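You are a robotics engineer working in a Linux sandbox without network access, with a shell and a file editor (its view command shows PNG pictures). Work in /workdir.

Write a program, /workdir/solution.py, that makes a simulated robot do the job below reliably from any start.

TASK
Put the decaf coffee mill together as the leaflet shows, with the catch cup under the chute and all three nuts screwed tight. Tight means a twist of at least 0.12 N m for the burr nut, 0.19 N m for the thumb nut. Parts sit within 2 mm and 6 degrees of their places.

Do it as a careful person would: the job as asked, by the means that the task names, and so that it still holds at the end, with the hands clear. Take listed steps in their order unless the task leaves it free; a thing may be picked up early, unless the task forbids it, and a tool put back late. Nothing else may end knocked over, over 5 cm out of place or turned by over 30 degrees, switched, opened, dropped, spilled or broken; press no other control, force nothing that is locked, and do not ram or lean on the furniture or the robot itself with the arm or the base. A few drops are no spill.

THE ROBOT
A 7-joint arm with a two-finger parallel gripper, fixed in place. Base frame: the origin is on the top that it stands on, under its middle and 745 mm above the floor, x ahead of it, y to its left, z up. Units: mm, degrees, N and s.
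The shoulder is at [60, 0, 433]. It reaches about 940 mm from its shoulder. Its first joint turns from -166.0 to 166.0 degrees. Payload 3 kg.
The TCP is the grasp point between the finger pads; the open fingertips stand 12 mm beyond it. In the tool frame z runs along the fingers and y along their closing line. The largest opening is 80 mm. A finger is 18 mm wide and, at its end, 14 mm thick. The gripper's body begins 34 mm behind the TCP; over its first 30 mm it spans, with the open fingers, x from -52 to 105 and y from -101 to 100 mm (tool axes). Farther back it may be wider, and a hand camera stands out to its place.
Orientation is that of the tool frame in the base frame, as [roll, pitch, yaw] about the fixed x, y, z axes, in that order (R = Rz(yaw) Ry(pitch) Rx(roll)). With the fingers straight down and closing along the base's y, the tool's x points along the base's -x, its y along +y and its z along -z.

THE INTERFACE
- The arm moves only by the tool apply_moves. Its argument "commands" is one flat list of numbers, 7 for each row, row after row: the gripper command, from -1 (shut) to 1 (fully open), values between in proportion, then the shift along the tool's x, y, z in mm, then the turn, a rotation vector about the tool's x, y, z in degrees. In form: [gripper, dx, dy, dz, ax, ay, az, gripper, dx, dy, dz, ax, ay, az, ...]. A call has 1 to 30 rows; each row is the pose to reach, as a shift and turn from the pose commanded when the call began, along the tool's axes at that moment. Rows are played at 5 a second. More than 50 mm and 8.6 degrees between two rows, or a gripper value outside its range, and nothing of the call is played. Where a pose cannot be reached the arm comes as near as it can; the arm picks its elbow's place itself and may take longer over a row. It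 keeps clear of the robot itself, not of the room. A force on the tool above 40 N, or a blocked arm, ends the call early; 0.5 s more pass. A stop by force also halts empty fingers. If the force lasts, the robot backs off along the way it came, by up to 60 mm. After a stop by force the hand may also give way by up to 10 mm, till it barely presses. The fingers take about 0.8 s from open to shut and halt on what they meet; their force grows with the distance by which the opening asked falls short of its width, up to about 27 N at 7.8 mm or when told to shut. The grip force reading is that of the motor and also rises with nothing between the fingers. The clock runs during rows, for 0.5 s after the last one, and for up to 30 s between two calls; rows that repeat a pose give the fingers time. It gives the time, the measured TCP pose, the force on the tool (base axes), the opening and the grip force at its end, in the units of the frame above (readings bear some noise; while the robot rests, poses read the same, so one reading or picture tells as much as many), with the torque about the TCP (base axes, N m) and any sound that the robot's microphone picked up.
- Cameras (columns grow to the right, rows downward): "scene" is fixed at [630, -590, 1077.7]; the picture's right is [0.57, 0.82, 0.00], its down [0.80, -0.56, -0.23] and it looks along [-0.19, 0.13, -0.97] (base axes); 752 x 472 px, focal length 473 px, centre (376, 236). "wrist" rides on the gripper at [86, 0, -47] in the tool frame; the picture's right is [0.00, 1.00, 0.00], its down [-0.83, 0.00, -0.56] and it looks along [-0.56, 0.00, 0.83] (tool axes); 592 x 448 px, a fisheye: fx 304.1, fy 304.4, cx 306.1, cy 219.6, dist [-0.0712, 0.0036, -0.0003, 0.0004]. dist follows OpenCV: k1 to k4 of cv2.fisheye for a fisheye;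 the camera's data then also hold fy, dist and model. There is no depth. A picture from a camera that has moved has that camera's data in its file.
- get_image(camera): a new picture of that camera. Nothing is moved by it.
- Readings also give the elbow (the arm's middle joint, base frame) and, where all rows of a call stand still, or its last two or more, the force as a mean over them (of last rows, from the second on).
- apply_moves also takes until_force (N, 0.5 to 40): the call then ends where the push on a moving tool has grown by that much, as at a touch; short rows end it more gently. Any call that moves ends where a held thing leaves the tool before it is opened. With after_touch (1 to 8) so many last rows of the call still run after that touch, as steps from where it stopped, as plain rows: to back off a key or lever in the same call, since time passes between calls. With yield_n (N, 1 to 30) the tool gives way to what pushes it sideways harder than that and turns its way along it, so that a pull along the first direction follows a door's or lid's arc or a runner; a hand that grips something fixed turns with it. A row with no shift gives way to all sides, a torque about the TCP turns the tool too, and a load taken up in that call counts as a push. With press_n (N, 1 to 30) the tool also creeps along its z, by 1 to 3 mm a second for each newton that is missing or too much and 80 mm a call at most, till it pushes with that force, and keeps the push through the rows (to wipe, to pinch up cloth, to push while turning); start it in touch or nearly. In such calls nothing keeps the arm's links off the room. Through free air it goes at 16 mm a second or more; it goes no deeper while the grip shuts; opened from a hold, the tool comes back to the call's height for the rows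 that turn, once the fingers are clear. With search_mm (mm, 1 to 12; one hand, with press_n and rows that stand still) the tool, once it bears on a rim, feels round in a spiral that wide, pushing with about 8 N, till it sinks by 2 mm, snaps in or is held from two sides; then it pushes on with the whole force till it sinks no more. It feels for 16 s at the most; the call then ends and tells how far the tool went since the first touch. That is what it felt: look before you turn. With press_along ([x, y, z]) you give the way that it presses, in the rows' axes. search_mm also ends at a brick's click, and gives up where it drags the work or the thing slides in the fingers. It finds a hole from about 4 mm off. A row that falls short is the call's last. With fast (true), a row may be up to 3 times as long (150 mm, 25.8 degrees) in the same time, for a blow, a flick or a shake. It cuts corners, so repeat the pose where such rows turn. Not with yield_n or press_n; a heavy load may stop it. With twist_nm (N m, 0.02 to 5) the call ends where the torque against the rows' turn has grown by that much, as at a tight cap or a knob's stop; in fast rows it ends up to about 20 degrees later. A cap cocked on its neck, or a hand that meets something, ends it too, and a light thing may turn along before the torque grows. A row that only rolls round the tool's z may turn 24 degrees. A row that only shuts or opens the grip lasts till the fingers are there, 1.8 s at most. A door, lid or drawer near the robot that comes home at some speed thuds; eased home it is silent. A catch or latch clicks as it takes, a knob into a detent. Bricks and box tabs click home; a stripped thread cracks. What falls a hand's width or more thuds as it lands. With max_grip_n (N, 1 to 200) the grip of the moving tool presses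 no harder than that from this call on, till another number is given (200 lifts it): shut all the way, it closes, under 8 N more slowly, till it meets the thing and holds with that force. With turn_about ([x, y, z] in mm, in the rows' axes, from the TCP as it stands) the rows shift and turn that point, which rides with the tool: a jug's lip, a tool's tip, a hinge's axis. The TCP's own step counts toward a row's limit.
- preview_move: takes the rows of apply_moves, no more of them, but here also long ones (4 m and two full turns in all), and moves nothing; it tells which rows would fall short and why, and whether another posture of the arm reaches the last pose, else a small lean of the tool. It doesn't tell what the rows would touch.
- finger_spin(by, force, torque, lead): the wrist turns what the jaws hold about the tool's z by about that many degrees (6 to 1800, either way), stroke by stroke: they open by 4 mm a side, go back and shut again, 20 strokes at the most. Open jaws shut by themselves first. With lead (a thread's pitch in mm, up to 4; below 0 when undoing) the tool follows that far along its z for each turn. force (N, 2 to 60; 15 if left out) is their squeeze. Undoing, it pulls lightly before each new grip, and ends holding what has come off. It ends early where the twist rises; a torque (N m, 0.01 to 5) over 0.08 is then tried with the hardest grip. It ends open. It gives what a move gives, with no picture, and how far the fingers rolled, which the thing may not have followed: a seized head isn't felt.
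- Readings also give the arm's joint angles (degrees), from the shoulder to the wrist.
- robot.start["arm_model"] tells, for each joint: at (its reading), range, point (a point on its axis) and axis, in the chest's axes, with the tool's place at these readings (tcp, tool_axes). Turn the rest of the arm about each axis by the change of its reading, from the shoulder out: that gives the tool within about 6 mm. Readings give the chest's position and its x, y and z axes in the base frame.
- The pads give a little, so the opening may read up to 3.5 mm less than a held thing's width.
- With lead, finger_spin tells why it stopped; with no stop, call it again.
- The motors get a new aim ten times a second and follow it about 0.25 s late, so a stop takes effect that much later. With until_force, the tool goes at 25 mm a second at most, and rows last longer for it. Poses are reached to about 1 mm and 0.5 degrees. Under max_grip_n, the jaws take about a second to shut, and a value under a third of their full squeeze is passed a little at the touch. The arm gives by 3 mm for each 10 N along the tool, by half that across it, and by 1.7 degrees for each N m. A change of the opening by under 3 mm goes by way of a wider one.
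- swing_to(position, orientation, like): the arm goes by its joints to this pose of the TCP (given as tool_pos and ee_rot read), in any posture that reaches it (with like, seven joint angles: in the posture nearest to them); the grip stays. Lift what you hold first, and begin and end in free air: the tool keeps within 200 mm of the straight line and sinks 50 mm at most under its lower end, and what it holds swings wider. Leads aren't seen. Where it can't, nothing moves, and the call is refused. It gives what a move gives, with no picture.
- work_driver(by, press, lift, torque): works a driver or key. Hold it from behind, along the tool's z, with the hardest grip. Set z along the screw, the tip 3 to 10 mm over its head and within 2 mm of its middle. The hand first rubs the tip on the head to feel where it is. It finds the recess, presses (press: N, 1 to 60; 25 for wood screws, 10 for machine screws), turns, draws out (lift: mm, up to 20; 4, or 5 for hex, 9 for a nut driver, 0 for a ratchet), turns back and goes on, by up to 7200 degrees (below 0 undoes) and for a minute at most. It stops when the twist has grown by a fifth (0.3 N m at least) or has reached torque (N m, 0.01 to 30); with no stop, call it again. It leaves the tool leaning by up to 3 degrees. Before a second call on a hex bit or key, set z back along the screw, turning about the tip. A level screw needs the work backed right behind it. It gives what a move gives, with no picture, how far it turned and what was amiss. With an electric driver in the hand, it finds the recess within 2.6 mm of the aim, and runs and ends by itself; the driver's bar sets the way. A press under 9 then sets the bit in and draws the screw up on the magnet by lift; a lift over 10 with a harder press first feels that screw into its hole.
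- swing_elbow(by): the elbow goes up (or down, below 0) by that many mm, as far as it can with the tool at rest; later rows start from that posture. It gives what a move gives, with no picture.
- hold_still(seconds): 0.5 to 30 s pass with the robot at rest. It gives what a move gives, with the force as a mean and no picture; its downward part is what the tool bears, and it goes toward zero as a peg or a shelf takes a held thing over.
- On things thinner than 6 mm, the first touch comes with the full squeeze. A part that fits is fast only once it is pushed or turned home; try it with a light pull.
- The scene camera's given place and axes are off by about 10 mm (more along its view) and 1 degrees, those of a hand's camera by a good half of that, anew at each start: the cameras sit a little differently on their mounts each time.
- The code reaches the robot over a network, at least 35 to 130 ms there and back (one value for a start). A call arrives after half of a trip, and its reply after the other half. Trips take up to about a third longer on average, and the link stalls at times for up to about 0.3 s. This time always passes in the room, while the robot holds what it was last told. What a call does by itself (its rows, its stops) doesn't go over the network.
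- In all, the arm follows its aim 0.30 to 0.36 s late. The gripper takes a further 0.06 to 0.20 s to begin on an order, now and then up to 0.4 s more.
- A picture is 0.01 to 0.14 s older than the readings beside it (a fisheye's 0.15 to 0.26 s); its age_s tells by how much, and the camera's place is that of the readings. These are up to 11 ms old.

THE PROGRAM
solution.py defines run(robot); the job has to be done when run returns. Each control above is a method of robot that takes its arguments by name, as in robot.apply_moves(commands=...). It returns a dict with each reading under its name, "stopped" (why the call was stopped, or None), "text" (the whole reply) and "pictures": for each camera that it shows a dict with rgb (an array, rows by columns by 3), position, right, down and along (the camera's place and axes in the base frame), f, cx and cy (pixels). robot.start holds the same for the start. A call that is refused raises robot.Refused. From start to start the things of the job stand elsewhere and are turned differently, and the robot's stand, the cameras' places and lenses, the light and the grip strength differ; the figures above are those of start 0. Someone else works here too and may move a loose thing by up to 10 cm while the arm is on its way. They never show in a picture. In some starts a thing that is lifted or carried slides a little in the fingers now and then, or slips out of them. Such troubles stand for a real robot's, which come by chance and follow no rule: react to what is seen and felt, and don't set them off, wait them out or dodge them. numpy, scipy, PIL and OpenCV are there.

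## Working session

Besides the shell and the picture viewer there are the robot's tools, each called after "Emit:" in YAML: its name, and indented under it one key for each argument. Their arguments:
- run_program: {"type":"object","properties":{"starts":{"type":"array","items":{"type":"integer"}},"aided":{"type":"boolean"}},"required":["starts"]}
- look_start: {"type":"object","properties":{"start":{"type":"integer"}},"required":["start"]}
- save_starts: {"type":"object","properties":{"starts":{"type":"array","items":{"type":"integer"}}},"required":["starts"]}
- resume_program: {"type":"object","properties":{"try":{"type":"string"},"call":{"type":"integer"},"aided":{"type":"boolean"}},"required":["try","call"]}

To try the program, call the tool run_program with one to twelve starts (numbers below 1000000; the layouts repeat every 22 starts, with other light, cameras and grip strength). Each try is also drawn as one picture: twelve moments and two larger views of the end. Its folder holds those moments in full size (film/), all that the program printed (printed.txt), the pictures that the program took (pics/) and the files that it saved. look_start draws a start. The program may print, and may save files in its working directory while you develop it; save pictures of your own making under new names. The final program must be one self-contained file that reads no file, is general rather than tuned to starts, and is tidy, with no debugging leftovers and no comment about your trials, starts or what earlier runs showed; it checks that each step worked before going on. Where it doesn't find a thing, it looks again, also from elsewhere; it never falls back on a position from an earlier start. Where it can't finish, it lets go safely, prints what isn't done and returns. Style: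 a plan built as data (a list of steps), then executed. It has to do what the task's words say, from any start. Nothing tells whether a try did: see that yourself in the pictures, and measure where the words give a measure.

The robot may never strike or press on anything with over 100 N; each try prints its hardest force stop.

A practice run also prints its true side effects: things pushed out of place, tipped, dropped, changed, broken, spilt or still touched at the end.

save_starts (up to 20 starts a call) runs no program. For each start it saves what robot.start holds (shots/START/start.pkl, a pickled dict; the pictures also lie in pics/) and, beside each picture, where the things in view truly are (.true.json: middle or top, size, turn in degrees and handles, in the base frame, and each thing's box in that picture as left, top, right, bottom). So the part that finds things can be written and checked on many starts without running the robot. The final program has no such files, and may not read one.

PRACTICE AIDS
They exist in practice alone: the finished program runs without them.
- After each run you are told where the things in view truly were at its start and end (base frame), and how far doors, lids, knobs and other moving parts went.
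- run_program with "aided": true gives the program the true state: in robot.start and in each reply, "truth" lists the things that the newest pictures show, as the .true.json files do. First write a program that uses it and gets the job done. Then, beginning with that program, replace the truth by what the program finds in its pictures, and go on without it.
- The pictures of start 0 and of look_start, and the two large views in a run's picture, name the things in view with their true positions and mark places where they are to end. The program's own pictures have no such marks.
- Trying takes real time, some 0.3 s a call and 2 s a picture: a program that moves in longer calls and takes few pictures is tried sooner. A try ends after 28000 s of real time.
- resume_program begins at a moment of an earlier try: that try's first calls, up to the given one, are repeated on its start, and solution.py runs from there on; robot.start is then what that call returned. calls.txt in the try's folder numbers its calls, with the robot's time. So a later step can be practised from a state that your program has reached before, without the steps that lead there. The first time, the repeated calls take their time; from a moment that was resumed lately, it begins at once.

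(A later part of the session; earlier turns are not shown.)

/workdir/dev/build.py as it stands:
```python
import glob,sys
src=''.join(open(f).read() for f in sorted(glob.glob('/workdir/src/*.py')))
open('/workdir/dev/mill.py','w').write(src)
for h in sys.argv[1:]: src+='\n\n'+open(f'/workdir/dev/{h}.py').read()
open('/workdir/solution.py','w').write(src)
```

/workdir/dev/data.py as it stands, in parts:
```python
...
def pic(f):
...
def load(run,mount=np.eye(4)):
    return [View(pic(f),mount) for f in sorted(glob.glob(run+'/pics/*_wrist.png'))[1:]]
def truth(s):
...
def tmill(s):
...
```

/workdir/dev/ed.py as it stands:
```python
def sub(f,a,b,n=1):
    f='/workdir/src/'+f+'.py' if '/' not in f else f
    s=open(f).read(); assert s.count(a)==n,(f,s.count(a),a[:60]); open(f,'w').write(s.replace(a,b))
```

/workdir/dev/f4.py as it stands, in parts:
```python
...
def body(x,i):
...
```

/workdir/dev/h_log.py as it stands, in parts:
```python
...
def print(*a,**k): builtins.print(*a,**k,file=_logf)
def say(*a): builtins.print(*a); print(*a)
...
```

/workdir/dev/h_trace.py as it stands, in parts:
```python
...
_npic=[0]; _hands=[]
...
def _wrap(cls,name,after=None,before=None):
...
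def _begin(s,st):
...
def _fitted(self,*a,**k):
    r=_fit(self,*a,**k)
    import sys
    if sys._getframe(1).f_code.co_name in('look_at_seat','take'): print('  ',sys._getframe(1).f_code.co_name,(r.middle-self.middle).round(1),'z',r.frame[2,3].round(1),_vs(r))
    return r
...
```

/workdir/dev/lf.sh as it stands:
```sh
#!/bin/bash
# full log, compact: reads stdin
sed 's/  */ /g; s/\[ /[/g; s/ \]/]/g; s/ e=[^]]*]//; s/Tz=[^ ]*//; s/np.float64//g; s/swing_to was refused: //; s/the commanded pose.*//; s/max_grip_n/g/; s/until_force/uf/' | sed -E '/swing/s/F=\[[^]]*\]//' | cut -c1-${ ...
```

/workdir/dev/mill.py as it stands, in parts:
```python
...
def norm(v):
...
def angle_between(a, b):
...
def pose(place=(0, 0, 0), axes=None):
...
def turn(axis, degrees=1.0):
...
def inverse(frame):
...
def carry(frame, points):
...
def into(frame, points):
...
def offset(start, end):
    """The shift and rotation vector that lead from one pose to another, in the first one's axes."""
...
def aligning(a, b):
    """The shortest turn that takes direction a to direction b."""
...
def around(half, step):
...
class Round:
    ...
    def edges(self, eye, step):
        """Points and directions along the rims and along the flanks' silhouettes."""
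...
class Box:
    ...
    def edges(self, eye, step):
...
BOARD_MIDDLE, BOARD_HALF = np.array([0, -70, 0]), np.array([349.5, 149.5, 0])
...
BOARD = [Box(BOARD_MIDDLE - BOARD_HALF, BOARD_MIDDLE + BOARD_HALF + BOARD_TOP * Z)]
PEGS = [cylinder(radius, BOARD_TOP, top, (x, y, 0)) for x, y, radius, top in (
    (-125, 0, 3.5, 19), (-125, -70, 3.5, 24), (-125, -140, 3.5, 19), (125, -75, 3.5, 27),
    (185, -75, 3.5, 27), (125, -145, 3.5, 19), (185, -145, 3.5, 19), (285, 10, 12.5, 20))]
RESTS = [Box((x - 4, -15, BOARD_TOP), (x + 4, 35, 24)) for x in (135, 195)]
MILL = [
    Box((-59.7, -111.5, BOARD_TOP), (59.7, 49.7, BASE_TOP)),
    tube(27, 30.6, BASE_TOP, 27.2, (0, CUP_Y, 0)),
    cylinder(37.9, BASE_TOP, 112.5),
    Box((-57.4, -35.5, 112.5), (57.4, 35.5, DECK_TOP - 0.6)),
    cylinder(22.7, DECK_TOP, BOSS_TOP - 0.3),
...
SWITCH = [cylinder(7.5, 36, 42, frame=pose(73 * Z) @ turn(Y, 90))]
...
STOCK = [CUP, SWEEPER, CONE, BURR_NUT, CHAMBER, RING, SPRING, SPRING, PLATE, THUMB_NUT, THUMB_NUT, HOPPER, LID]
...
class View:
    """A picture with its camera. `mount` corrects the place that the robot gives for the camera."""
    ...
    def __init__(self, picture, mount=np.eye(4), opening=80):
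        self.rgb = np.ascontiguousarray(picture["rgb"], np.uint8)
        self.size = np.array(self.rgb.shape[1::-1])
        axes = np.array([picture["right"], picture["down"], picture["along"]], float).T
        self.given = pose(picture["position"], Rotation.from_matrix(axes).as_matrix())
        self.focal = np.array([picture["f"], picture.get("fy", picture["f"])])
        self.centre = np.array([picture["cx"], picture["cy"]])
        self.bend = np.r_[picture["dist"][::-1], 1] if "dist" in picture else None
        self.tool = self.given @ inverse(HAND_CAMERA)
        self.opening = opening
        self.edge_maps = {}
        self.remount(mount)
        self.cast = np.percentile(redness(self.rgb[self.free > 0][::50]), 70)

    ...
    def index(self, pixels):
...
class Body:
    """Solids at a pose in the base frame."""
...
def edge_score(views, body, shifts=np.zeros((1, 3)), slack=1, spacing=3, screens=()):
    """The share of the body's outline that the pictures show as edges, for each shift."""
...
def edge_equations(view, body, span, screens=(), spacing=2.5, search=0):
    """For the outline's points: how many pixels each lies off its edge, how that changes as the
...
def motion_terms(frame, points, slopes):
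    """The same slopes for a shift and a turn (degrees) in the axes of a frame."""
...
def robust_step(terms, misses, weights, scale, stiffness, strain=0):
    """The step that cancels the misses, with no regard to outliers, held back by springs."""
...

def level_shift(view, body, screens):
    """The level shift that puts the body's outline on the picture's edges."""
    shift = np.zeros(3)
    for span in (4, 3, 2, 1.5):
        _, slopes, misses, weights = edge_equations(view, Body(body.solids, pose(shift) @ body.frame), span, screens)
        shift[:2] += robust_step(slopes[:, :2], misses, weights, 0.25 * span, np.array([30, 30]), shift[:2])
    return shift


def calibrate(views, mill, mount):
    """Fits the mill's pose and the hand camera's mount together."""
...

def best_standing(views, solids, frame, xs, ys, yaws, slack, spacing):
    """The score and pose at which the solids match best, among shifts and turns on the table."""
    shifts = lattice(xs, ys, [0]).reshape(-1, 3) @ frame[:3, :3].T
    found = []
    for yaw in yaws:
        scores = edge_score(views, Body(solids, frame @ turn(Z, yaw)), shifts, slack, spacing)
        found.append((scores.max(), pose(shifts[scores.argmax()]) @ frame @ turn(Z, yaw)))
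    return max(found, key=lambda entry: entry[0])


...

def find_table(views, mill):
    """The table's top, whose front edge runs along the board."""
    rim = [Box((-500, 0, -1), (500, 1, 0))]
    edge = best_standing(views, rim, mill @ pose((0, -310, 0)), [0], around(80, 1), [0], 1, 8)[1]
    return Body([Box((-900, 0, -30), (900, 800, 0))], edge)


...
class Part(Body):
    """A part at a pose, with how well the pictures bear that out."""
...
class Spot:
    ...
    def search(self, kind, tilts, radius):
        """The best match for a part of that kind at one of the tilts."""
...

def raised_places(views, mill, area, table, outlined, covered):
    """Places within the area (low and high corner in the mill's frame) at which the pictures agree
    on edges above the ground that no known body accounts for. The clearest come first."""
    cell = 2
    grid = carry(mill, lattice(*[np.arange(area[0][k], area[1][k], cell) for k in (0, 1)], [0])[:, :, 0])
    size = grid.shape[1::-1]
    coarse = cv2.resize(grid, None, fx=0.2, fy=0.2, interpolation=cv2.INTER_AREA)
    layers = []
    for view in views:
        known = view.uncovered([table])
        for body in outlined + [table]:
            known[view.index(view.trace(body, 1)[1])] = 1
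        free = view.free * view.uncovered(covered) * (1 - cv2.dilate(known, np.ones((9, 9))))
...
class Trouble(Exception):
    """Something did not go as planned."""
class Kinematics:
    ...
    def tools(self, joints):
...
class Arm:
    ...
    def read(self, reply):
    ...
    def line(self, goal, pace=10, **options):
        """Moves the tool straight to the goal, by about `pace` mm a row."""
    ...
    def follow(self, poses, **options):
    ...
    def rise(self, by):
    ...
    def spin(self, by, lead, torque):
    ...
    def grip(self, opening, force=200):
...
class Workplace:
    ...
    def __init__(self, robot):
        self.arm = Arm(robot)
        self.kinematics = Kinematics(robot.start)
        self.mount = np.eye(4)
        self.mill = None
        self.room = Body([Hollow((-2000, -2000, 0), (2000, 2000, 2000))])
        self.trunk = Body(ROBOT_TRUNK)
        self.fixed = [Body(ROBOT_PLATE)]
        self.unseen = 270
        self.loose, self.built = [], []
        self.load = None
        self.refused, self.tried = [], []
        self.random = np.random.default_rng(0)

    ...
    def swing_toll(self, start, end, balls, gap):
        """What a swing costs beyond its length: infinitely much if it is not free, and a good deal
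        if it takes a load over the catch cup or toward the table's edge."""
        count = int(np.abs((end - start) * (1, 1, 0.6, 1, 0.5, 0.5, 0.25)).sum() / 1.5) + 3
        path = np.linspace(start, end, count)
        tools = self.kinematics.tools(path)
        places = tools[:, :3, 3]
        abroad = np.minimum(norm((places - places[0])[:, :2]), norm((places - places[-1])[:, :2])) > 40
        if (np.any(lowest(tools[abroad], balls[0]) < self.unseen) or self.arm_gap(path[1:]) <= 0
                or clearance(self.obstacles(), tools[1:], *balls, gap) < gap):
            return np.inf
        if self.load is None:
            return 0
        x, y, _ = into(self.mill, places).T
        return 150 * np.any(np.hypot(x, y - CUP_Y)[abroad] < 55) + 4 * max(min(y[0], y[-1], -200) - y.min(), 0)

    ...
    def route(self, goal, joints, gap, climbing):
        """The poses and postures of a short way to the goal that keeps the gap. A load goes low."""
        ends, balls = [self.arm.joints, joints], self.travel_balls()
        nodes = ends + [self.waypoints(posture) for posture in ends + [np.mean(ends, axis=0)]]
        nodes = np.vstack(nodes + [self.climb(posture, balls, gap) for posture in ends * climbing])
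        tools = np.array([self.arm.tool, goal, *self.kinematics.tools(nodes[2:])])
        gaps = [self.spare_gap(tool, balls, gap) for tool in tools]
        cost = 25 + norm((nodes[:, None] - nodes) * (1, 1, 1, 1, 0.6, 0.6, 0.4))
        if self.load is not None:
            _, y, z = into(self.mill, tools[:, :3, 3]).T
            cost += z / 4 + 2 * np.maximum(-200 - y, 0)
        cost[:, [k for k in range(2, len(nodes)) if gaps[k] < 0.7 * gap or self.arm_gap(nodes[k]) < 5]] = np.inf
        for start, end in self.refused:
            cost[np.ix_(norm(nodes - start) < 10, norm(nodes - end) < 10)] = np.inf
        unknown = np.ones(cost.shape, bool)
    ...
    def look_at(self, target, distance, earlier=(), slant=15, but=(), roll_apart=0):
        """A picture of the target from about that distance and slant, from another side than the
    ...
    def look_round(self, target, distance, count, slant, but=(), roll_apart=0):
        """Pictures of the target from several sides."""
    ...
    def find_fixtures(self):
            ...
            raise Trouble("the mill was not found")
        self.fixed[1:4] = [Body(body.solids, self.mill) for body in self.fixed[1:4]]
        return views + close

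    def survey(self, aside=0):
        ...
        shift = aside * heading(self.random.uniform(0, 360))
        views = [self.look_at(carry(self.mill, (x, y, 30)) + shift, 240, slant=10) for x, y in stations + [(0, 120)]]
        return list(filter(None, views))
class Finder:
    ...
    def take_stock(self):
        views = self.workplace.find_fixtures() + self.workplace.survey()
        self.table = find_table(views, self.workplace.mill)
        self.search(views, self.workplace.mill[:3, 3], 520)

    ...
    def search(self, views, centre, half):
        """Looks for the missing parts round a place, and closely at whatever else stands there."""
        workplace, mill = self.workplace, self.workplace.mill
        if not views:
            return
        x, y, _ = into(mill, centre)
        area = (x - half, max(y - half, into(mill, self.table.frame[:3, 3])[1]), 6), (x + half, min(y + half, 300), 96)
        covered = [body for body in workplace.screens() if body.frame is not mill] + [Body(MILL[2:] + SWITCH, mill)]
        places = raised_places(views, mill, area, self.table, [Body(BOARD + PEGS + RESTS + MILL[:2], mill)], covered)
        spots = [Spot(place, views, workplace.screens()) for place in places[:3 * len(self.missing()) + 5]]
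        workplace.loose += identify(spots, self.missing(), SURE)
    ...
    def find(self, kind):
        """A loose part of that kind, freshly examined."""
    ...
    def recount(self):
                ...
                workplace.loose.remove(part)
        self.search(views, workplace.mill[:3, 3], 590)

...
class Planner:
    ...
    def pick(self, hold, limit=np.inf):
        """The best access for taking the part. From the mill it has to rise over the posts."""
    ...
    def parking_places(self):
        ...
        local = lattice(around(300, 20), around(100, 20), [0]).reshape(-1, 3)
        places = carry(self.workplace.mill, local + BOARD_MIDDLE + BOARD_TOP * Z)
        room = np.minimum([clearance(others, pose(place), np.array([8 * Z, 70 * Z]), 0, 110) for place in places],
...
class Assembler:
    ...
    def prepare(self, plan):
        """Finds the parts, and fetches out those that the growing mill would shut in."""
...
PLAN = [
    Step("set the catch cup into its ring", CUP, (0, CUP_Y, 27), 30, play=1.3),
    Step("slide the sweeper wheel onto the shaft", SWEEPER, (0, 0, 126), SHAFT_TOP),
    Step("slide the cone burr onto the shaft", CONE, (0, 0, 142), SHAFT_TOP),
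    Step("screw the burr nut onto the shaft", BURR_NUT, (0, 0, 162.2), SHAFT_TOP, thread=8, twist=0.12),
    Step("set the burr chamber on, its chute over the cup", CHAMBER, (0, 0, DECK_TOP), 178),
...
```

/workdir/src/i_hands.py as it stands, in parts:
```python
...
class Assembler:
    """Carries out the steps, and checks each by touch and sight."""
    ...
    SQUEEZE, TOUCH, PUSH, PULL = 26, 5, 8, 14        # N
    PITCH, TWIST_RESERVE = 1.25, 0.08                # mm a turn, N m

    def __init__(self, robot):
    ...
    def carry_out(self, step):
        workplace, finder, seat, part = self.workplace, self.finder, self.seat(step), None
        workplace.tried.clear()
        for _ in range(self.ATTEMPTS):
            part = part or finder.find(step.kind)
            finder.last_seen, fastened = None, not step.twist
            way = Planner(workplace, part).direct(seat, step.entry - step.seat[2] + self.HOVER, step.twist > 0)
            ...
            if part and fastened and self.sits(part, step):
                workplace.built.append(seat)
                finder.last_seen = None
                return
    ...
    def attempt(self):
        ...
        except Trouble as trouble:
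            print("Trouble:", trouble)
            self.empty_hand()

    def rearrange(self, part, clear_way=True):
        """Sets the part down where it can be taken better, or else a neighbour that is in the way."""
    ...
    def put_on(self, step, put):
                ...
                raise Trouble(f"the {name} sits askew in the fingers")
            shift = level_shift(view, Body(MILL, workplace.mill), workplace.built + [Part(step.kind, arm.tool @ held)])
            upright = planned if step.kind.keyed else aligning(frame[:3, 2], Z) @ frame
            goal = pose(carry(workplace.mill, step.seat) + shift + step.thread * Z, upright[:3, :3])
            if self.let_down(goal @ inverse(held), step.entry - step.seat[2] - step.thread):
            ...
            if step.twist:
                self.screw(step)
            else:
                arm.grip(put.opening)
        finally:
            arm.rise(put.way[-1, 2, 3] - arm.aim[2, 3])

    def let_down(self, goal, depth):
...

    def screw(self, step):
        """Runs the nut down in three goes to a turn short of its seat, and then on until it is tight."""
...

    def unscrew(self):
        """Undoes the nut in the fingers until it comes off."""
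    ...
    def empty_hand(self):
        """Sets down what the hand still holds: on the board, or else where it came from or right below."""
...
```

```bash
cd /workdir && python3 - <<'E'
import sys; sys.path.insert(0,'dev')
from ed import sub
sub('d_sight','''def level_shift(view, body, screens):
    """The level shift that puts the body's outline on the picture's edges."""
    shift = np.zeros(3)
    for span in (4, 3, 2, 1.5):
        _, slopes, misses, weights = edge_equations(view, Body(body.solids, pose(shift) @ body.frame), span, screens)
        shift[:2] += robust_step(slopes[:, :2], misses, weights, 0.25 * span, np.array([30, 30]), shift[:2])
    return shift
''','''def level_fit(views, solids, frame, screens, stiffness):
    """The pose nearby that puts the solids' outline on the pictures' edges. The stiffness holds
    them back in the two level shifts and in the turn."""
    strain = np.zeros(3)
    for span in (4, 3, 2, 1.5):
        equations = [edge_equations(view, Body(solids, frame), span, screens) for view in views]
        points, slopes, misses, weights = map(np.concatenate, zip(*equations))
        terms = motion_terms(frame, points, slopes)[:, [0, 1, 5]]
        step = robust_step(terms, misses, weights, 0.25 * span, np.array(stiffness), strain)
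        frame, strain = frame @ pose((*step[:2], 0)) @ turn(Z, step[2]), strain + step
    return frame
''')
sub('d_sight','''def best_standing(views, solids, frame, xs, ys, yaws, slack, spacing):''','''def best_standing(views, solids, frame, xs, ys, yaws, slack, spacing, screens=()):''')
sub('d_sight','''Body(solids, frame @ turn(Z, yaw)), shifts, slack, spacing)''','''Body(solids, frame @ turn(Z, yaw)), shifts, slack, spacing, screens)''')
sub('g_cell','''        self.mill = None
''','''        self.mill = self.board = None        # the board's frame is the mill's, as it stands at first
''')
sub('g_cell','''        x, y, _ = into(self.mill, places).T''','''        x, y, _ = into(self.board, places).T''')
sub('g_cell','''into(self.mill, tools[:, :3, 3]).T''','''into(self.board, tools[:, :3, 3]).T''')
sub('g_cell','''        self.fixed[1:4] = [Body(body.solids, self.mill) for body in self.fixed[1:4]]
        return views + close
''','''        self.board = self.mill
        self.fixed[1:4] = [Body(body.solids, self.mill) for body in self.fixed[1:4]]
        return views + close

    def follow_mill(self):
        """Finds the mill anew with all that is built on it, for it stands loose on the board."""
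        views = self.look_round(carry(self.mill, (0, -25, 100)), 240, 3, 35, self.screens(), 90)
        if not views:
            return
        screens = self.built + self.loose
        _, rough = best_standing(views, MILL, self.mill, around(24, 2), around(24, 2), around(12, 1.5), 2, 5, screens)
        fits = [level_fit(views, MILL, frame, screens, (5, 5, 5)) for frame in (self.mill, rough)]
        near, far = (edge_score(views, Body(MILL, frame), screens=screens)[0] for frame in fits)
        mill = fits[int(far > near + 0.05)]
        self.built = [Part(part.kind, mill @ inverse(self.mill) @ part.frame) for part in self.built]
        self.mill, self.fixed[3] = mill, Body(MILL + SWITCH, mill)
''')
sub('g_cell','''        views = [self.look_at(carry(self.mill, (x, y, 30)) + shift, 240, slant=10) for x, y in stations + [(0, 120)]]''','''        views = [self.look_at(carry(self.board, (x, y, 30)) + shift, 240, slant=10) for x, y in stations + [(0, 120)]]''')
sub('g_cell','''find_table(views, self.workplace.mill)
        self.search(views, self.workplace.mill[:3, 3], 520)''','''find_table(views, self.workplace.board)
        self.search(views, self.workplace.board[:3, 3], 520)''')
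sub('g_cell','''        workplace, mill = self.workplace, self.workplace.mill
        if not views:
            return
        x, y, _ = into(mill, centre)
        area = (x - half, max(y - half, into(mill, self.table.frame[:3, 3])[1]), 6), (x + half, min(y + half, 300), 96)
        covered = [body for body in workplace.screens() if body.frame is not mill] + [Body(MILL[2:] + SWITCH, mill)]
        places = raised_places(views, mill, area, self.table, [Body(BOARD + PEGS + RESTS + MILL[:2], mill)], covered)
''','''        workplace, board, mill = self.workplace, self.workplace.board, self.workplace.mill
        if not views:
            return
        x, y, _ = into(board, centre)
        area = (x - half, max(y - half, into(board, self.table.frame[:3, 3])[1]), 6), (x + half, min(y + half, 300), 96)
        ground = [Body(BOARD + PEGS + RESTS, board), Body(MILL[:2], mill)]
        covered = [body for body in workplace.screens() if body.frame is not board and body.frame is not mill]
        places = raised_places(views, board, area, self.table, ground, covered + [Body(MILL[2:] + SWITCH, mill)])
''')
sub('g_cell','''self.search(views, workplace.mill[:3, 3], 590)''','''self.search(views, workplace.board[:3, 3], 590)''')
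sub('h_grasp','''carry(self.workplace.mill, local + BOARD_MIDDLE''','''carry(self.workplace.board, local + BOARD_MIDDLE''')
sub('d_sight','''def find_table(views, mill):''','''def find_table(views, board):''')
sub('d_sight','''rim, mill @ pose((0, -310, 0))''','''rim, board @ pose((0, -310, 0))''')
sub('e_find','''def raised_places(views, mill, area, table, outlined, covered):
    """Places within the area (low and high corner in the mill's frame)''','''def raised_places(views, board, area, table, outlined, covered):
    """Places within the area (low and high corner in the board's frame)''')
sub('e_find','''    grid = carry(mill, lattice''','''    grid = carry(board, lattice''')
sub('i_hands','''        workplace, finder, seat, part = self.workplace, self.finder, self.seat(step), None
        workplace.tried.clear()
        for _ in range(self.ATTEMPTS):
            part = part or finder.find(step.kind)
''','''        workplace, finder, part = self.workplace, self.finder, None
        workplace.tried.clear()
        for _ in range(self.ATTEMPTS):
            part, seat = part or finder.find(step.kind), self.seat(step)
''')
sub('i_hands','''                workplace.built.append(seat)
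                finder.last_seen''','''                workplace.built.append(self.seat(step))
                finder.last_seen''')
sub('i_hands','''            shift = level_shift(view, Body(MILL, workplace.mill), workplace.built + [Part(step.kind, arm.tool @ held)])
''','''            screens = workplace.built + [Part(step.kind, arm.tool @ held)]
            place = carry(level_fit([view], MILL, workplace.mill, screens, (30, 30, 1e7)), step.seat)
''')
sub('i_hands','''pose(carry(workplace.mill, step.seat) + shift + step.thread * Z, upright[:3, :3])''','''pose(place + step.thread * Z, upright[:3, :3])''')
sub('i_hands','''                self.screw(step)
            else:
                arm.grip(put.opening)
        finally:
            arm.rise(put.way[-1, 2, 3] - arm.aim[2, 3])
''','''                self.screw(step, np.r_[place[:2], put.way[0, 2, 3]])
            else:
                arm.grip(put.opening)
        finally:
            arm.rise(put.way[-1, 2, 3] - arm.aim[2, 3])
        if step.twist:
            workplace.follow_mill()
''')
sub('i_hands','''            print("Trouble:", trouble)
            self.empty_hand()
''','''            print("Trouble:", trouble)
            self.empty_hand()
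            self.workplace.follow_mill()
''')
s=open('src/i_hands.py').read(); a=s.index('    def screw(self'); b=s.index('    def unscrew(self')
s=s[:a]+'''    def screw(self, step, place):
        """Runs the nut most of the way down, and goes on stroke by stroke with the tool at that place.
        Where the nut withstands more than its twist, it is turned on as far as the pads can turn it."""
        for _ in range(2):
            self.arm.spin(180 * (step.thread / self.PITCH - 1.7), self.PITCH, step.twist + self.TWIST_RESERVE)
            if self.arm.stopped:
                raise Trouble(f"the {step.kind.name} jams on its thread")
        withstood = 0
        for _ in range(14):
            if self.stroke(place, step.twist + self.TWIST_RESERVE):
                self.stroke(place, self.MOST_TWIST)
                withstood += 1
                if withstood == 2:
                    return
        raise Trouble(f"the {step.kind.name} does not get tight")

    def stroke(self, place, twist):
        """Turns the nut between the open fingers by a quarter. Tells whether it withstood the twist."""
        arm, opening = self.arm, self.arm.asked
        upright = aligning(arm.aim[:3, 2], -Z) @ arm.aim
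        arm.line(pose(place, upright[:3, :3]) @ turn(Z, np.clip(-90 - arm.joints[6], -150, 150)))
        arm.grip(0)
        arm.follow([arm.aim @ turn(Z, angle) for angle in range(3, 91, 3)], twist_nm=twist)
        withstood = "torque grew" in arm.stopped
        arm.grip(opening)
        return withstood

'''+s[b:]
s=s.replace('''    PITCH, TWIST_RESERVE = 1.25, 0.08                # mm a turn, N m
''','''    TWIST_RESERVE, MOST_TWIST = 0.08, 0.8            # N m
    PITCH = 1.25                                     # mm a turn
''')
open('src/i_hands.py','w').write(s)
E
cat > dev/h_x1.py <<'E'
def run(robot):
    a=Assembler(robot); arm=a.arm; arm.asked=arm.opening
    def nut():
        T=robot.get_image(camera='scene').get('truth') or []
        return [(t['centre'][:2],t['yaw']%360) for t in T if t['name'] in('thumb nut','mill base')][1:]
    for limit in (0.27,0.27,0.27,0.8,0.27,0.8,0.8,0.8):
        r=a.stroke(np.array([372.2,45.7,191.5]),limit)
        say(limit,r,arm.joints.round(),nut())
E
python3 dev/build.py h_log h_x1 && python3 dev/lint.py
```

```text
long lines []
```

Emit:
resume_program:
  try: "029_start129"
  call: 475
  aided: true

```text
start 129: the program ran to its end; ended at 1570 s after 40 calls; force stops 0; side effects: none; picture: runs/037_start129/film.png
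truly, at the start (base frame, mm): catch cup middle [616.0, 58.0, 43.0], turned -131.0 degrees; sweeper wheel middle [583.0, 164.0, 15.0], turned -152.0 degrees; cone burr middle [567.0, -201.0, 22.0], turned -130.0 degrees; burr chamber middle [526.0, -93.0, 28.0], turned -98.0 degrees; ring burr middle [295.0, -24.0, 17.0], turned 159.0 degrees; bridge plate middle [279.0, 124.0, 28.0], turned 135.0 degrees; spring middle [536.0, 84.0, 35.0], turned -172.0 degrees; spring middle [411.0, 146.0, 35.0], turned -41.0 degrees; hopper middle [201.0, 216.0, 52.0], turned 135.0 degrees; hopper lid middle [374.0, 368.0, 25.0], turned 41.0 degrees; burr nut middle [656.0, -133.0, 20.0], turned -65.0 degrees; thumb nut middle [231.0, 46.0, 7.0], turned 106.0 degrees; thumb nut middle [443.0, 301.0, 10.0], turned -97.0 degrees
truly, at the end (base frame, mm): catch cup middle [455.0, 66.0, 58.0], turned -86.0 degrees; burr chamber middle [416.0, 28.0, 136.0], turned 135.0 degrees; ring burr middle [403.0, 15.0, 155.0], turned 158.0 degrees; bridge plate middle [403.0, 15.0, 170.0], turned -46.0 degrees; spring middle [434.0, -16.0, 143.0], turned 128.0 degrees; spring middle [372.0, 46.0, 143.0], turned 169.0 degrees; hopper middle [202.0, 216.0, 52.0], turned 135.0 degrees; hopper lid middle [376.0, 370.0, 24.0], turned 40.0 degrees; burr nut middle [403.0, 15.0, 170.0], turned 10.0 degrees; thumb nut middle [434.0, -17.0, 181.0], turned 28.0 degrees; thumb nut middle [372.0, 46.0, 181.0], turned 147.0 degrees; mill base middle [425.0, 36.0, 100.0], turned 135.0 degrees; blue parts board middle [453.0, 64.0, 14.0], turned 135.0 degrees; coffee mill leaflet middle [397.0, -355.0, 133.0], turned 127.0 degrees
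0.27 False [-27.  -4.  39. 171.  13.  13.  -1.] [([372.0, 46.0], 341.0), ([425.0, 36.0], 135.0)]
0.27 False [-23.  -4.  34. 171.  11.  13.   1.] [([372.0, 46.0], 252.0), ([425.0, 36.0], 135.0)]
0.27 True [-16.  -4.  27. 171.   8.  13. -30.] [([372.0, 46.0], 194.0), ([425.0, 36.0], 135.0)]
0.8 False [-16.  -4.  28. 171.   9.  13.  -0.] [([372.0, 46.0], 148.0), ([425.0, 36.0], 135.0)]
0.27 True [ -6.  -4.  16. 171.   5.  13. -87.] [([372.0, 46.0], 150.0), ([425.0, 36.0], 135.0)]
0.8 False [-13.  -4.  24. 171.   8.  13.  -2.] [([372.0, 46.0], 148.0), ([425.0, 36.0], 135.0)]
0.8 False [-11.  -4.  22. 171.   7.  13.   0.] [([372.0, 46.0], 148.0), ([425.0, 36.0], 135.0)]
0.8 False [ -9.  -4.  19. 171.   6.  13.   1.] [([372.0, 46.0], 147.0), ([425.0, 36.0], 135.0)]
```

```bash
cd /workdir && cat > dev/m1.py <<'E'
from data import *
r='/workdir/runs/029_start129'; F=sorted(glob.glob(r+'/pics/*_wrist.png'))
M=tmill(129); vs=[View(pic(f)) for f in F[1:10]]
M,mount=calibrate(vs,M,np.eye(4)); print(offset(tmill(129),M))
built=[Part(s.kind,M@pose(s.seat)) for s in PLAN[:10]]
tgt=carry(M,(0,0,40)); c=[]
for f in F[150:]:
    j=json.load(open(f[:-4]+'.json')); d=tgt-j['position']
    if angle_between(d,np.array(j['along']))<3 and norm(d)<450: c.append((f,norm(d),angle_between(d,-Z)))
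print([(f[-13:-10],round(d),round(a)) for f,d,a in c])
true=pose((417,39,0))@turn(Z,140)@pose((0,31,0))
for k in range(0,len(c)-2,2):
    views=[View(pic(f),mount,39) for f,_,_ in c[k:k+3]]; t=time.time()
    _, rough = best_standing(views, MILL, M, around(24, 2), around(24, 2), around(12, 1.5), 2, 5, built)
    fits = [level_fit(views, MILL, frame, built, (5, 5, 5)) for frame in (M, rough)]
    print([(offset(true,f)[[0,1,5]],edge_score(views, Body(MILL, f), screens=built)[0].round(2)) for f in fits],round(time.time()-t,1))
E
cd dev && python3 m1.py
```

```text
[ 0.1  -0.74  0.    0.    0.   -0.03]
[('695', 330, 30), ('698', 329, 30), ('701', 330, 30), ('704', 330, 45), ('838', 330, 30), ('841', 330, 30), ('844', 330, 45), ('847', 330, 30), ('949', 330, 30), ('952', 329, 30), ('955', 330, 45), ('958', 330, 30)]
[(array([-4.38, -3.94, -5.02]), np.float64(0.31)), (array([ 0.23, -0.73,  0.1 ]), np.float64(0.6))] 1.5
[(array([-4.15, -3.86, -5.34]), np.float64(0.27)), (array([ 0.33, -0.77,  0.23]), np.float64(0.6))] 1.4
[(array([-4.35, -3.94, -5.41]), np.float64(0.27)), (array([ 0.34, -0.78,  0.15]), np.float64(0.61))] 1.5
[(array([-4.23, -3.95, -4.71]), np.float64(0.28)), (array([ 0.28, -0.56,  0.16]), np.float64(0.59))] 1.5
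[(array([-4.45, -3.63, -5.4 ]), np.float64(0.27)), (array([ 0.31, -0.98,  0.13]), np.float64(0.6))] 1.5
```

```bash
cd /workdir && for r in 022_start40 024_start62; do echo == $r; n=$(grep -n "prepare" runs/$r/log.txt | head -1 | cut -d: -f1); head -$n runs/$r/log.txt | grep -v "^   \[.*swing" | grep -B0 -A9 -i "access.*spring\|by_parking" | dev/lf.sh 190 | head -34; done; sed -n 60,330p runs/029_start128/calls.txt | awk '{printf "%s:%s ", $1, substr($4,1,1)} END {print ""}' | sed -E 's/ [0-9]+:s//g; s/ [0-9]+:h//g' | cut -c1-1200
```

```text
== 022_start40
 by_parking (2s): None
 access (9s): None
 access (9s): spring lean -40 gap 7.2 o 27 n 7
 !! it found no way there; nothing moved [-173. 349. 120.] [129. 24. -3. 141. -29. 30. -27.]
 !! it found no way there; nothing moved [-165. 359. 148.] [123. 19. -0. 143. -9. 31. -95.]
 !! it found no way there; nothing moved [-173. 349. 120.] [129. 24. -3. 141. -29. 30. -27.]
 !! it found no way there; nothing moved [-187. 371. 167.] [125. 17. -1. 142. -13. 28. -66.]
 !! it found no way there; nothing moved [-184. 366. 160.] [129. 19. -2. 139. -25. 36. -31.]
 !! it found no way there; nothing moved [-173. 349. 120.] [129. 24. -3. 141. -29. 30. -27.]
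 !! it found no way there; nothing moved [-192. 366. 167.] [126. 16. -1. 143. -13. 28. -43.]
 !! it found no way there; nothing moved [-184. 366. 160.] [129. 19. -2. 139. -25. 36. -31.]
 !! it found no way there; nothing moved [-210. 333. 146.] [132. 20. -1. 140. -16. 35. 100.]
--
 by_parking (1s): hold lean 45 at [-2.12 0. 61.62] c1.0 pick lean -31 c0.7 o76 put lean 45 c1.0
 [273.8] apply p=[-109.81 405.83 140.89] tilt=26.7 w=75.7 F=[0.4 -1.1 0.5]  {'g': 200} 
 take [0.2 -0.4 0.] z 17.5 hopper [-150.3 348.4 26.9] tilt 76.3 sc 0.74 pic32 TRUE d=[-0.7 0.6 1.1] tilt 76
 [283.0] apply p=[-171.69 350.26 33.68] tilt=31.4 w=75.7 F=[0.4 0.2 0.3]  {'uf': 5} 
 [285.2] apply p=[-171.69 350.16 33.58] tilt=31.4 w=58.4 F=[-0.1 0.5 -0.4]  {'g': 26} 
 [287.8] apply p=[-170.99 349.56 80.38] tilt=31.4 w=58.4 F=[-0.7 -0.5 -0.7]  {'uf': 14} 
 look_in_hand (0s): moved [0.8 0. 1.3] turned [-0.1 0. -0.1] hopper [-149.8 347.9 72.1] tilt 76.3 sc 0.50 pic33 TRUE d=[-0.2 0.1 2.9] tilt 76
 parking (0s): lean 45 at [357. 398. 74.] tilt 0
 !! it found no way there; nothing moved [-172. 350. 150.] [127. 23. 3. 135. -32. 50. -200.]
 !! it found no way there; nothing moved [-172. 350. 200.] [127. 15. 4. 136. -29. 55. -204.]
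--
 by_parking (15s): hold lean -5 at [6.77 0. 20.49] c2.7 pick lean -5 c2.3 o32.7 put lean -5 c0.0
 [387.9] apply p=[344.14 149.58 186.23] tilt=32.7 w=32.8 F=[-0.6 0.2 0.7]  {'g': 200} 
 take [-0.4 -0.2 -0.] z -0.0 thumb nut [254.4 143.8 7.] tilt 0.0 sc 1.00 pic38 TRUE d=[-0.4 0.2 0.] tilt 0
 [403.9] apply p=[257.83 136.34 20.82] tilt=5.1 w=32.8 F=[0. -0.3 0.1]  {'uf': 5} 
 [405.5] apply p=[257.83 136.44 20.82] tilt=5.1 w=24.6 F=[0.2 -0.7 0.2]  {'g': 26} 
 [408.1] apply p=[257.73 137.54 66.42] tilt=5.1 w=24.6 F=[0. 0.3 -1.]  {'uf': 14} 
 look_in_hand (0s): moved [-0. 0. -0.2] turned [-0. -0. 0.] thumb nut [254. 144.3 52.6] tilt 0.2 sc 1.03 pic39 TRUE d=[0. 0.7 0.4] tilt 0
 parking (0s): lean -5 at [523. 379. 33.] tilt 0
 look_in_hand (0s): moved [-0. 0. -0.1] turned [0. -0. 0.] thumb nut [516. 375.4 64.1] tilt 0.3 sc 1.00 pic40 TRUE d=[0. 0.6 -0.1] tilt 1
 [430.3] apply p=[522.5 378.79 47.42] tilt=4.8 w=24.6 F=[0.9 0.5 -1.3]  {'uf': 3} 
== 024_start62
 by_parking (2s): None
 access (9s): None
 access (9s): spring lean -40 gap 7.9 o 27 n 7
 examine (3s): hopper [-151.1 348.4 28.3] tilt 76.0 sc 1.02 pic31 TRUE d=[0.1 0.6 -0.3] tilt 76
 by_parking (1s): hold lean 40 at [-1.93 0. 65.8] c1.0 pick lean -36 c0.8 o76 put lean 40 c0.8
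 [206.2] apply p=[-94.08 347.74 148.87] tilt=10.8 w=76.1 F=[-0.1 0.3 1.1]  {'g': 200} 
 take [-0.8 -0. -0.] z 18.8 hopper [-151.9 348.4 28.3] tilt 76.0 sc 0.85 pic32 TRUE d=[0.9 0.6 -0.3] tilt 76
 [214.5] apply p=[-177.13 349.77 36.31] tilt=36.0 w=76.1 F=[0.1 -0.2 0.3]  {'uf': 5} 
 [216.4] apply p=[-177.03 349.77 36.21] tilt=36.0 w=58.8 F=[-0.8 0.2 -0.2]  {'g': 26} 
 [218.8] apply p=[-176.93 350.27 82.11] tilt=36.0 w=58.8 F=[-0.1 0.4 -0.1]  {'uf': 14} 
 look_in_hand (0s): moved [0.3 0. 0.4] turned [0.1 0. 0.1] hopper [-151.9 348.8 73.4] tilt 76.0 sc 1.13 pic33 TRUE d=[0.9 0.2 -0.4] tilt 76
 parking (0s): lean 40 at [356. 397. 78.] tilt 0
 look_in_hand (0s): moved [-0. 0. 0.] turned [0. 0. -0.] hopper [355.4 395.5 96.2] tilt 0.3 sc 1.06 pic34 TRUE d=[-0.4 -0.5 -0.2] tilt 0
 [234.2] apply p=[355.69 396.66 92.29] tilt=40.1 w=58.8 F=[-0.1 -0.3 0.]  {'uf': 3} 
--
 by_parking (24s): None
 access (11s): thumb nut lean -5 gap 11.0 o 45 n 9
 [327.3] apply p=[253.43 132.71 142.02] tilt=19.2 w=44.6 F=[0.2 -0.1 -0.2]  {'g': 200} 
 [340.3] apply p=[268.53 135.01 55.42] tilt=3.9 w=44.6 F=[0.3 -0.1 -0.7]  {'uf': 5} 
 take [-0.5 0. 0.] z 0.0 thumb nut [253.5 144.3 7.] tilt 0.0 sc 0.99 pic38 TRUE d=[0.5 -0.3 -0.] tilt 0
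 [344.1] apply p=[260.8 142.23 16.88] tilt=5.7 w=44.6 F=[-0.4 -0.1 -0.9]  {'uf': 5} 
 [345.9] apply p=[260.8 142.03 16.58] tilt=5.7 w=24.4 F=[0.9 -0.5 -0.6]  {'g': 26} 
 [348.9] apply p=[271.2 131.13 68.18] tilt=3.9 w=24.4 F=[-0.1 1.1 -0.9]  {'uf': 14} 
 look_in_hand (0s): moved [0. -0. 0.6] turned [0. -0. 0.] thumb nut [270.4 131. 58.7] tilt 3.1 sc 1.00 pic39 TRUE d=[0.6 -1. 0.3] tilt 3
 parking (0s): lean -5 at [515. 375. 28.] tilt 0
--
 by_parking (2s): None
 access (7s): spring lean -40 gap 7.6 o 25 n 7
 [414.4] apply p=[-144.1 299.59 146.21] tilt=25.6 w=25.1 F=[0.4 -0.5 0.7]  {'g': 200} 
 take [-0.2 -0.3 -0.] z 7.4 spring [-98.1 264.9 7.3] tilt 90.0 sc 0.83 pic44 TRUE d=[-1.9 0.1 -0.3] tilt 90
 [421.2] apply p=[-117.45 266.75 17.09] tilt=49.2 w=25.1 F=[-0.4 0.1 0.1]  {'uf': 5} 
 [422.8] apply p=[-124.55 270.05 21.29] tilt=48.5 w=8.2 F=[-15.6 0.9 11.1]  {'g': 26} 
 [423.9] apply p=[-126.05 271.55 21.29] tilt=48.4 w=0.0 F=[0.3 0.4 0.3]  {'uf': 14} stopped in row 3: the force on the tool passed its limit at 40 N (the readings are from after the stop); 
Trouble: the spring slipped out of the fingers
60:s 63:g 67:g 71:g 74:g 77:g 80:g 83:g 86:g 89:g 90:a 94:g 95:a 96:a 97:a 99:g 106:g 107:a 108:a 109:a 110:a 114:g 119:g 123:g 124:a 131:g 132:a 133:a 134:a 136:g 147:g 148:a 149:a 150:a 151:a 156:g 159:g 162:g 163:a 166:g 167:a 168:a 174:g 177:g 181:g 182:a 185:g 186:a 187:a 193:g 196:g 199:g 200:a 203:a 205:g 206:a 207:a 208:a 209:a 216:g 219:g 222:g 223:a 226:g 227:a 228:a 229:a 230:a 237:g 240:g 243:g 249:g 252:g 255:g 256:a 258:a 260:g 261:a 262:a 268:g 271:g 274:g 275:a 278:g 279:a 280:a 286:g 289:g 292:g 293:a 295:a 297:g 298:a 299:a 305:g 308:g 311:g 312:a 315:g 316:a 317:a 323:g 326:g 329:g 330:a 
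```

View /workdir/runs/029_start128/film.png

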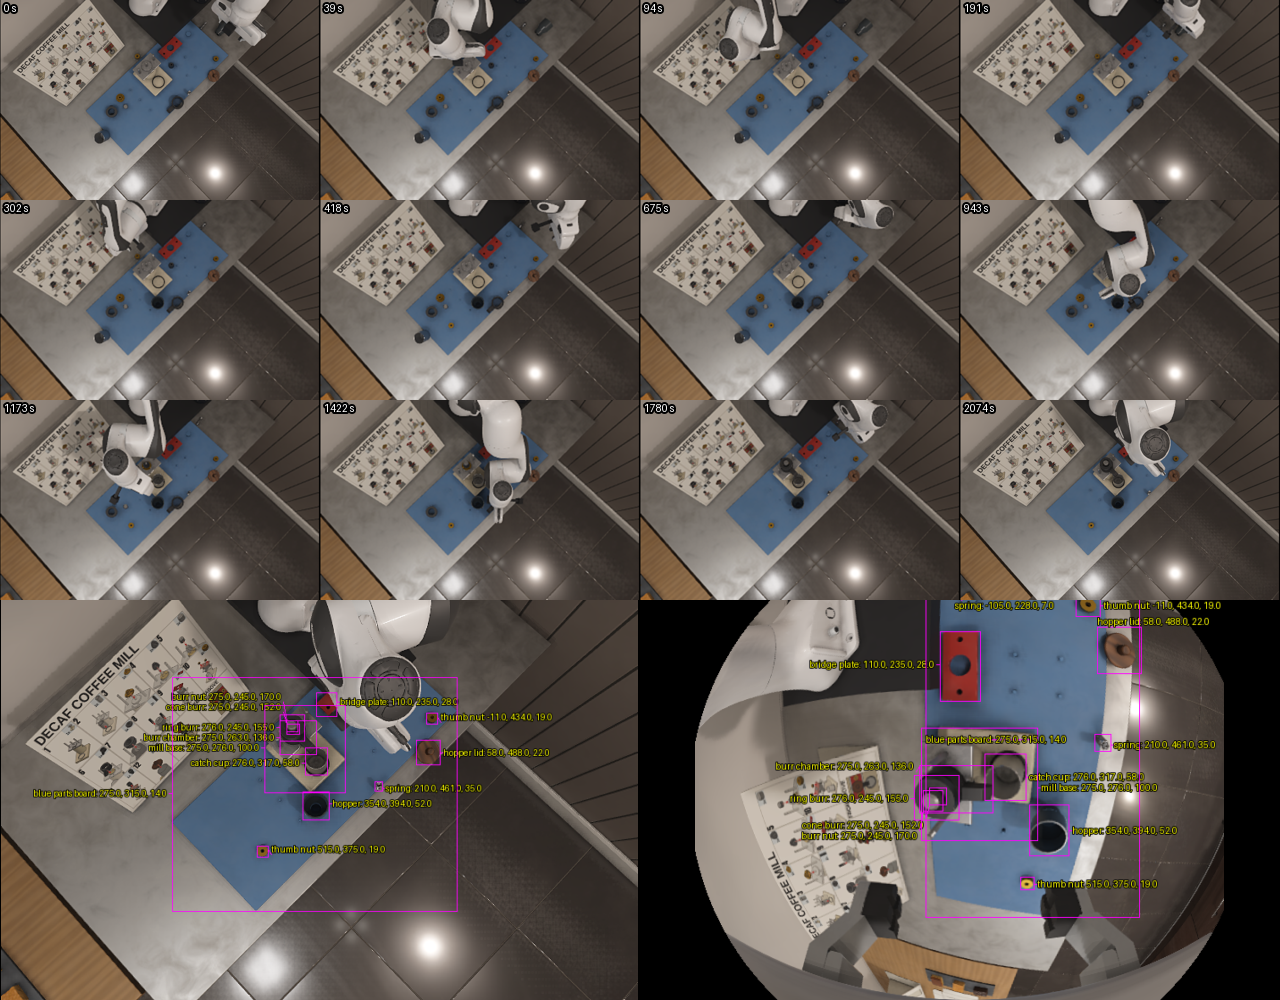

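```bash
cd /workdir && cat > dev/h_prep.py <<'E'
def run(robot):
    a=Assembler(robot); a.ATTEMPTS=7; a.prepare(PLAN); _begin(a,PLAN[0])
E
cat >> dev/h_trace.py <<'E'
_wrap(Workplace,'follow_mill',lambda s,r,b:f"{offset(b,s.mill)[[0,1,5]]} TRUE {[(t['centre'][:2],t['yaw']) for t in _truth if t['name']=='mill base']}",lambda s:s.mill)
def _nuts(s):
    T=s.arm.robot.get_image(camera='wrist').get('truth') or [] if NUTLOG else []
    return [t['yaw'] for t in T if 'nut' in t['name'] and norm((t['centre']-s.arm.tool[:3,3])[:2])<10]
NUTLOG=True
_wrap(Assembler,'stroke',lambda s,r,b,p,t:f'{t:.2f} {r} {_nuts(s) if r or t>0.5 else ""}')
_takes=[]
def _take(s,part,hold,pick):
    W=s.workplace
    _takes.append(dict(t=s.arm.text.split()[1],mill=W.mill,board=W.board,mount=W.mount,leaflet=W.fixed[4].frame,loose=[(STOCK.index(p.kind),p.frame,p.score) for p in W.loose],k=W.loose.index(part),n=len(W.built),way=pick.way,opening=pick.opening,joints=pick.joints,held=pick.held,pic=_npic[0]))
    pickle.dump(_takes,open('takes.pkl','wb'))
_wrap(Assembler,'take',None,_take)
E
sed -i "s/in('look_at_seat','take')/in('look_at_seat','last_look')/" dev/h_trace.py
python3 dev/build.py h_log h_trace h_prep
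```

```text
(no output)
```

Emit:
run_program:
  starts: [128,84]
  aided: true

```text
start 128: the program ran to its end; ended at 543 s after 231 calls; force stops 0; side effects: none; picture: runs/038_start128/film.png
truly, at the start (base frame, mm): catch cup middle [646.0, 319.0, 37.0], turned 90.0 degrees; sweeper wheel middle [461.0, 239.0, 20.0], turned 108.0 degrees; cone burr middle [168.0, 300.0, 22.0], turned 41.0 degrees; burr chamber middle [299.0, 454.0, 28.0], turned 88.0 degrees; ring burr middle [537.0, 263.0, 23.0], turned 151.0 degrees; bridge plate middle [110.0, 235.0, 28.0], turned -180.0 degrees; spring middle [210.0, 461.0, 35.0], turned 97.0 degrees; spring middle [-100.0, 265.0, 7.0], turned 95.0 degrees; hopper middle [-151.0, 349.0, 28.0], turned -74.0 degrees; hopper lid middle [58.0, 487.0, 22.0], turned -105.0 degrees; burr nut middle [472.0, 290.0, 20.0], turned 91.0 degrees; thumb nut middle [254.0, 144.0, 7.0], turned 145.0 degrees; thumb nut middle [-11.0, 434.0, 19.0], turned -12.0 degrees; mill base middle [275.0, 276.0, 100.0], turned -180.0 degrees; blue parts board middle [275.0, 315.0, 14.0], turned -180.0 degrees
truly, at the end (base frame, mm): catch cup middle [646.0, 319.0, 37.0], turned 90.0 degrees; sweeper wheel middle [461.0, 239.0, 20.0], turned 108.0 degrees; cone burr middle [168.0, 300.0, 22.0], turned 41.0 degrees; burr chamber middle [300.0, 454.0, 28.0], turned 88.0 degrees; ring burr middle [537.0, 263.0, 23.0], turned 151.0 degrees; bridge plate middle [110.0, 235.0, 28.0], turned -180.0 degrees; spring middle [210.0, 461.0, 35.0], turned 97.0 degrees; spring middle [16.0, 341.0, 35.0], turned -161.0 degrees; hopper middle [355.0, 394.0, 52.0], turned 26.0 degrees; hopper lid middle [58.0, 487.0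, 22.0], turned -105.0 degrees; burr nut middle [472.0, 290.0, 20.0], turned 91.0 degrees; thumb nut middle [517.0, 375.0, 19.0], turned -78.0 degrees; thumb nut middle [-11.0, 434.0, 19.0], turned -12.0 degrees; mill base middle [275.0, 276.0, 100.0], turned -180.0 degrees; blue parts board middle [275.0, 315.0, 14.0], turned -180.0 degrees
Trouble: the spring slipped out of the fingers

start 84: the program ran to its end; ended at 491 s after 212 calls; force stops 0; side effects: none; picture: runs/038_start84/film.png
truly, at the start (base frame, mm): catch cup middle [646.0, 319.0, 37.0], turned 90.0 degrees; sweeper wheel middle [461.0, 239.0, 20.0], turned 108.0 degrees; cone burr middle [168.0, 300.0, 22.0], turned 41.0 degrees; burr chamber middle [299.0, 454.0, 28.0], turned 88.0 degrees; ring burr middle [537.0, 263.0, 23.0], turned 151.0 degrees; bridge plate middle [110.0, 235.0, 28.0], turned -180.0 degrees; spring middle [210.0, 461.0, 35.0], turned 97.0 degrees; spring middle [-100.0, 265.0, 7.0], turned 95.0 degrees; hopper middle [-151.0, 349.0, 28.0], turned -74.0 degrees; hopper lid middle [58.0, 487.0, 22.0], turned -105.0 degrees; burr nut middle [472.0, 290.0, 20.0], turned 91.0 degrees; thumb nut middle [254.0, 144.0, 7.0], turned 145.0 degrees; thumb nut middle [-11.0, 434.0, 19.0], turned -12.0 degrees; mill base middle [275.0, 276.0, 100.0], turned -180.0 degrees; coffee mill leaflet middle [474.0, -29.0, 133.0], turned -177.0 degrees; blue parts board middle [275.0, 315.0, 14.0], turned -180.0 degrees
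truly, at the end (base frame, mm): catch cup middle [646.0, 319.0, 37.0], turned 90.0 degrees; sweeper wheel middle [461.0, 239.0, 20.0], turned 108.0 degrees; cone burr middle [168.0, 300.0, 22.0], turned 41.0 degrees; burr chamber middle [300.0, 454.0, 28.0], turned 88.0 degrees; ring burr middle [537.0, 263.0, 23.0], turned 151.0 degrees; bridge plate middle [110.0, 235.0, 28.0], turned -180.0 degrees; spring middle [210.0, 461.0, 35.0], turned 97.0 degrees; spring middle [-99.0, 240.0, 7.0], turned -137.0 degrees; hopper middle [354.0, 395.0, 52.0], turned 27.0 degrees; hopper lid middle [58.0, 487.0, 22.0], turned -105.0 degrees; burr nut middle [472.0, 290.0, 20.0], turned 91.0 degrees; thumb nut middle [515.0, 375.0, 19.0], turned -78.0 degrees; thumb nut middle [-11.0, 434.0, 19.0], turned -12.0 degrees; mill base middle [275.0, 276.0, 100.0], turned -180.0 degrees; blue parts board middle [275.0, 315.0, 14.0], turned -180.0 degrees
Trouble: the spring slipped out of the fingers
```

```bash
cd /workdir; for r in runs/038_*; do echo == $r; n=$(grep -n "examine.*spring" $r/log.txt | sed -n 2p | cut -d: -f1); tail -n +$n $r/log.txt | grep -v "^   \[.*swing\|!!\|follow_mill\|parking" | dev/lf.sh 170 | head -52; done
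```

```text
== runs/038_start128
 examine (3s): spring [-99.5 264.8 7.3] tilt 90.0 sc 0.96 pic40 TRUE d=[-0.5 0.2 -0.3] tilt 90
 access (9s): spring lean -40 gap 7.5 o 21 n 7
 [413.7] apply p=[-145.02 298.92 146.58] tilt=25.9 w=20.4 F=[-0.3 0. -0.3]  {'g': 200} 
 last_look [-0.2 0.1 -0.] z 7.4 spring [-99.7 264.8 7.3] tilt 90.0 sc 0.86 pic41 TRUE d=[-0.3 0.2 -0.3] tilt 90
 [420.7] apply p=[-121.55 265.85 16.99] tilt=49.2 w=20.4 F=[0.1 1.5 0.7]  {'uf': 5} 
 [422.2] apply p=[-123.45 266.95 18.59] tilt=48.9 w=13.8 F=[-5.9 0.9 5.6]  {'g': 26} 
 [423.7] apply p=[-128.05 273.15 21.09] tilt=49.6 w=0.2 F=[0. -0.6 -0.5]  {'uf': 14} stopped in row 4: the held thing left the tool; 
Trouble: the spring slipped out of the fingers
 search (8s): ['spring 0.92 90', 'missing', []]
 examine (2s): spring [-97.6 263.1 7.3] tilt 90.0 sc 0.97 pic55 TRUE d=[-0.4 -0.1 -0.3] tilt 90
 access (8s): spring lean -40 gap 7.1 o 25 n 7
 [510.5] apply p=[-141.13 297.1 146.1] tilt=26.0 w=25.1 F=[-0.2 -0.6 -0.4]  {'g': 200} 
 last_look [-0.3 -0.2 -0.] z 7.4 spring [-97.9 262.9 7.3] tilt 90.0 sc 0.88 pic56 TRUE d=[-0.1 0.1 -0.3] tilt 90
 [517.4] apply p=[-117.35 265.4 17.07] tilt=49.5 w=25.1 F=[-0.6 0.7 0.6]  {'uf': 5} 
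 [519.1] apply p=[-120.25 267.2 18.07] tilt=49.2 w=16.1 F=[-6.3 4.3 4.4]  {'g': 26} 
 [521.5] apply p=[-134.15 282.3 42.37] tilt=51.0 w=13.5 F=[0.7 -0.4 -0.5]  {'uf': 14} 
 look_in_hand (0s): moved [0. -0. -0.] turned [0. 0. -0.] spring [-117.9 264.7 33.2] tilt 91.2 sc 0.74 pic57 TRUE d=[2.9 -3.7 -1.2] tilt 93
 look_in_hand (0s): moved [1.1 0. 2.2] turned [-0. 0. -0.] spring [15.7 333.6 78.8] tilt 15.1 sc 0.99 pic58 TRUE d=[0.3 0.4 -1.8] tilt 17
 [535.9] apply p=[15.64 338.15 77.44] tilt=25.1 w=13.5 F=[-0.5 0.3 0.]  {'uf': 3} 
 [539.4] apply p=[15.54 337.65 66.04] tilt=25.1 w=13.5 F=[0.9 0. 0.8]  {'uf': 3} stopped in row 15: TOUCH
 [540.7] apply p=[15.44 337.65 66.04] tilt=25.1 w=23.2 F=[-0.2 0.1 0.4]  {'g': 200} 
 [543.2] apply p=[15.44 336.95 107.44] tilt=25.1 w=23.2 F=[-0.6 -0.5 0.]  
 prepare (255s): 
== set the catch cup into its ring cpu 255
== runs/038_start84
 examine (3s): spring [-98.9 265.4 7.3] tilt 90.0 sc 0.91 pic43 TRUE d=[-1.1 -0.4 -0.3] tilt 90
 access (8s): spring lean -40 gap 6.8 o 26 n 7
 [422.0] apply p=[-145.14 299.59 146.13] tilt=25.8 w=25.5 F=[0.3 -0.4 -0.6]  {'g': 200} 
 last_look [0.3 -0. 0.] z 7.4 spring [-98.5 265.3 7.3] tilt 90.0 sc 0.77 pic44 TRUE d=[-1.5 -0.3 -0.3] tilt 90
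 [429.0] apply p=[-117.11 267.15 17.13] tilt=49.6 w=25.5 F=[-0.3 0.8 2.2]  {'uf': 5} 
 [430.5] apply p=[-120.91 269.35 18.93] tilt=49.2 w=15.7 F=[-7.4 4.8 4.9]  {'g': 26} 
 [431.9] apply p=[-122.51 271.25 20.23] tilt=50.1 w=2.2 F=[0.4 -0.7 0.9]  {'uf': 14} stopped in row 4: the held thing left the tool; 
Trouble: the spring slipped out of the fingers
 search (8s): ['spring 0.82 90', 'missing', []]
 prepare (246s): 
== set the catch cup into its ring cpu 247
```

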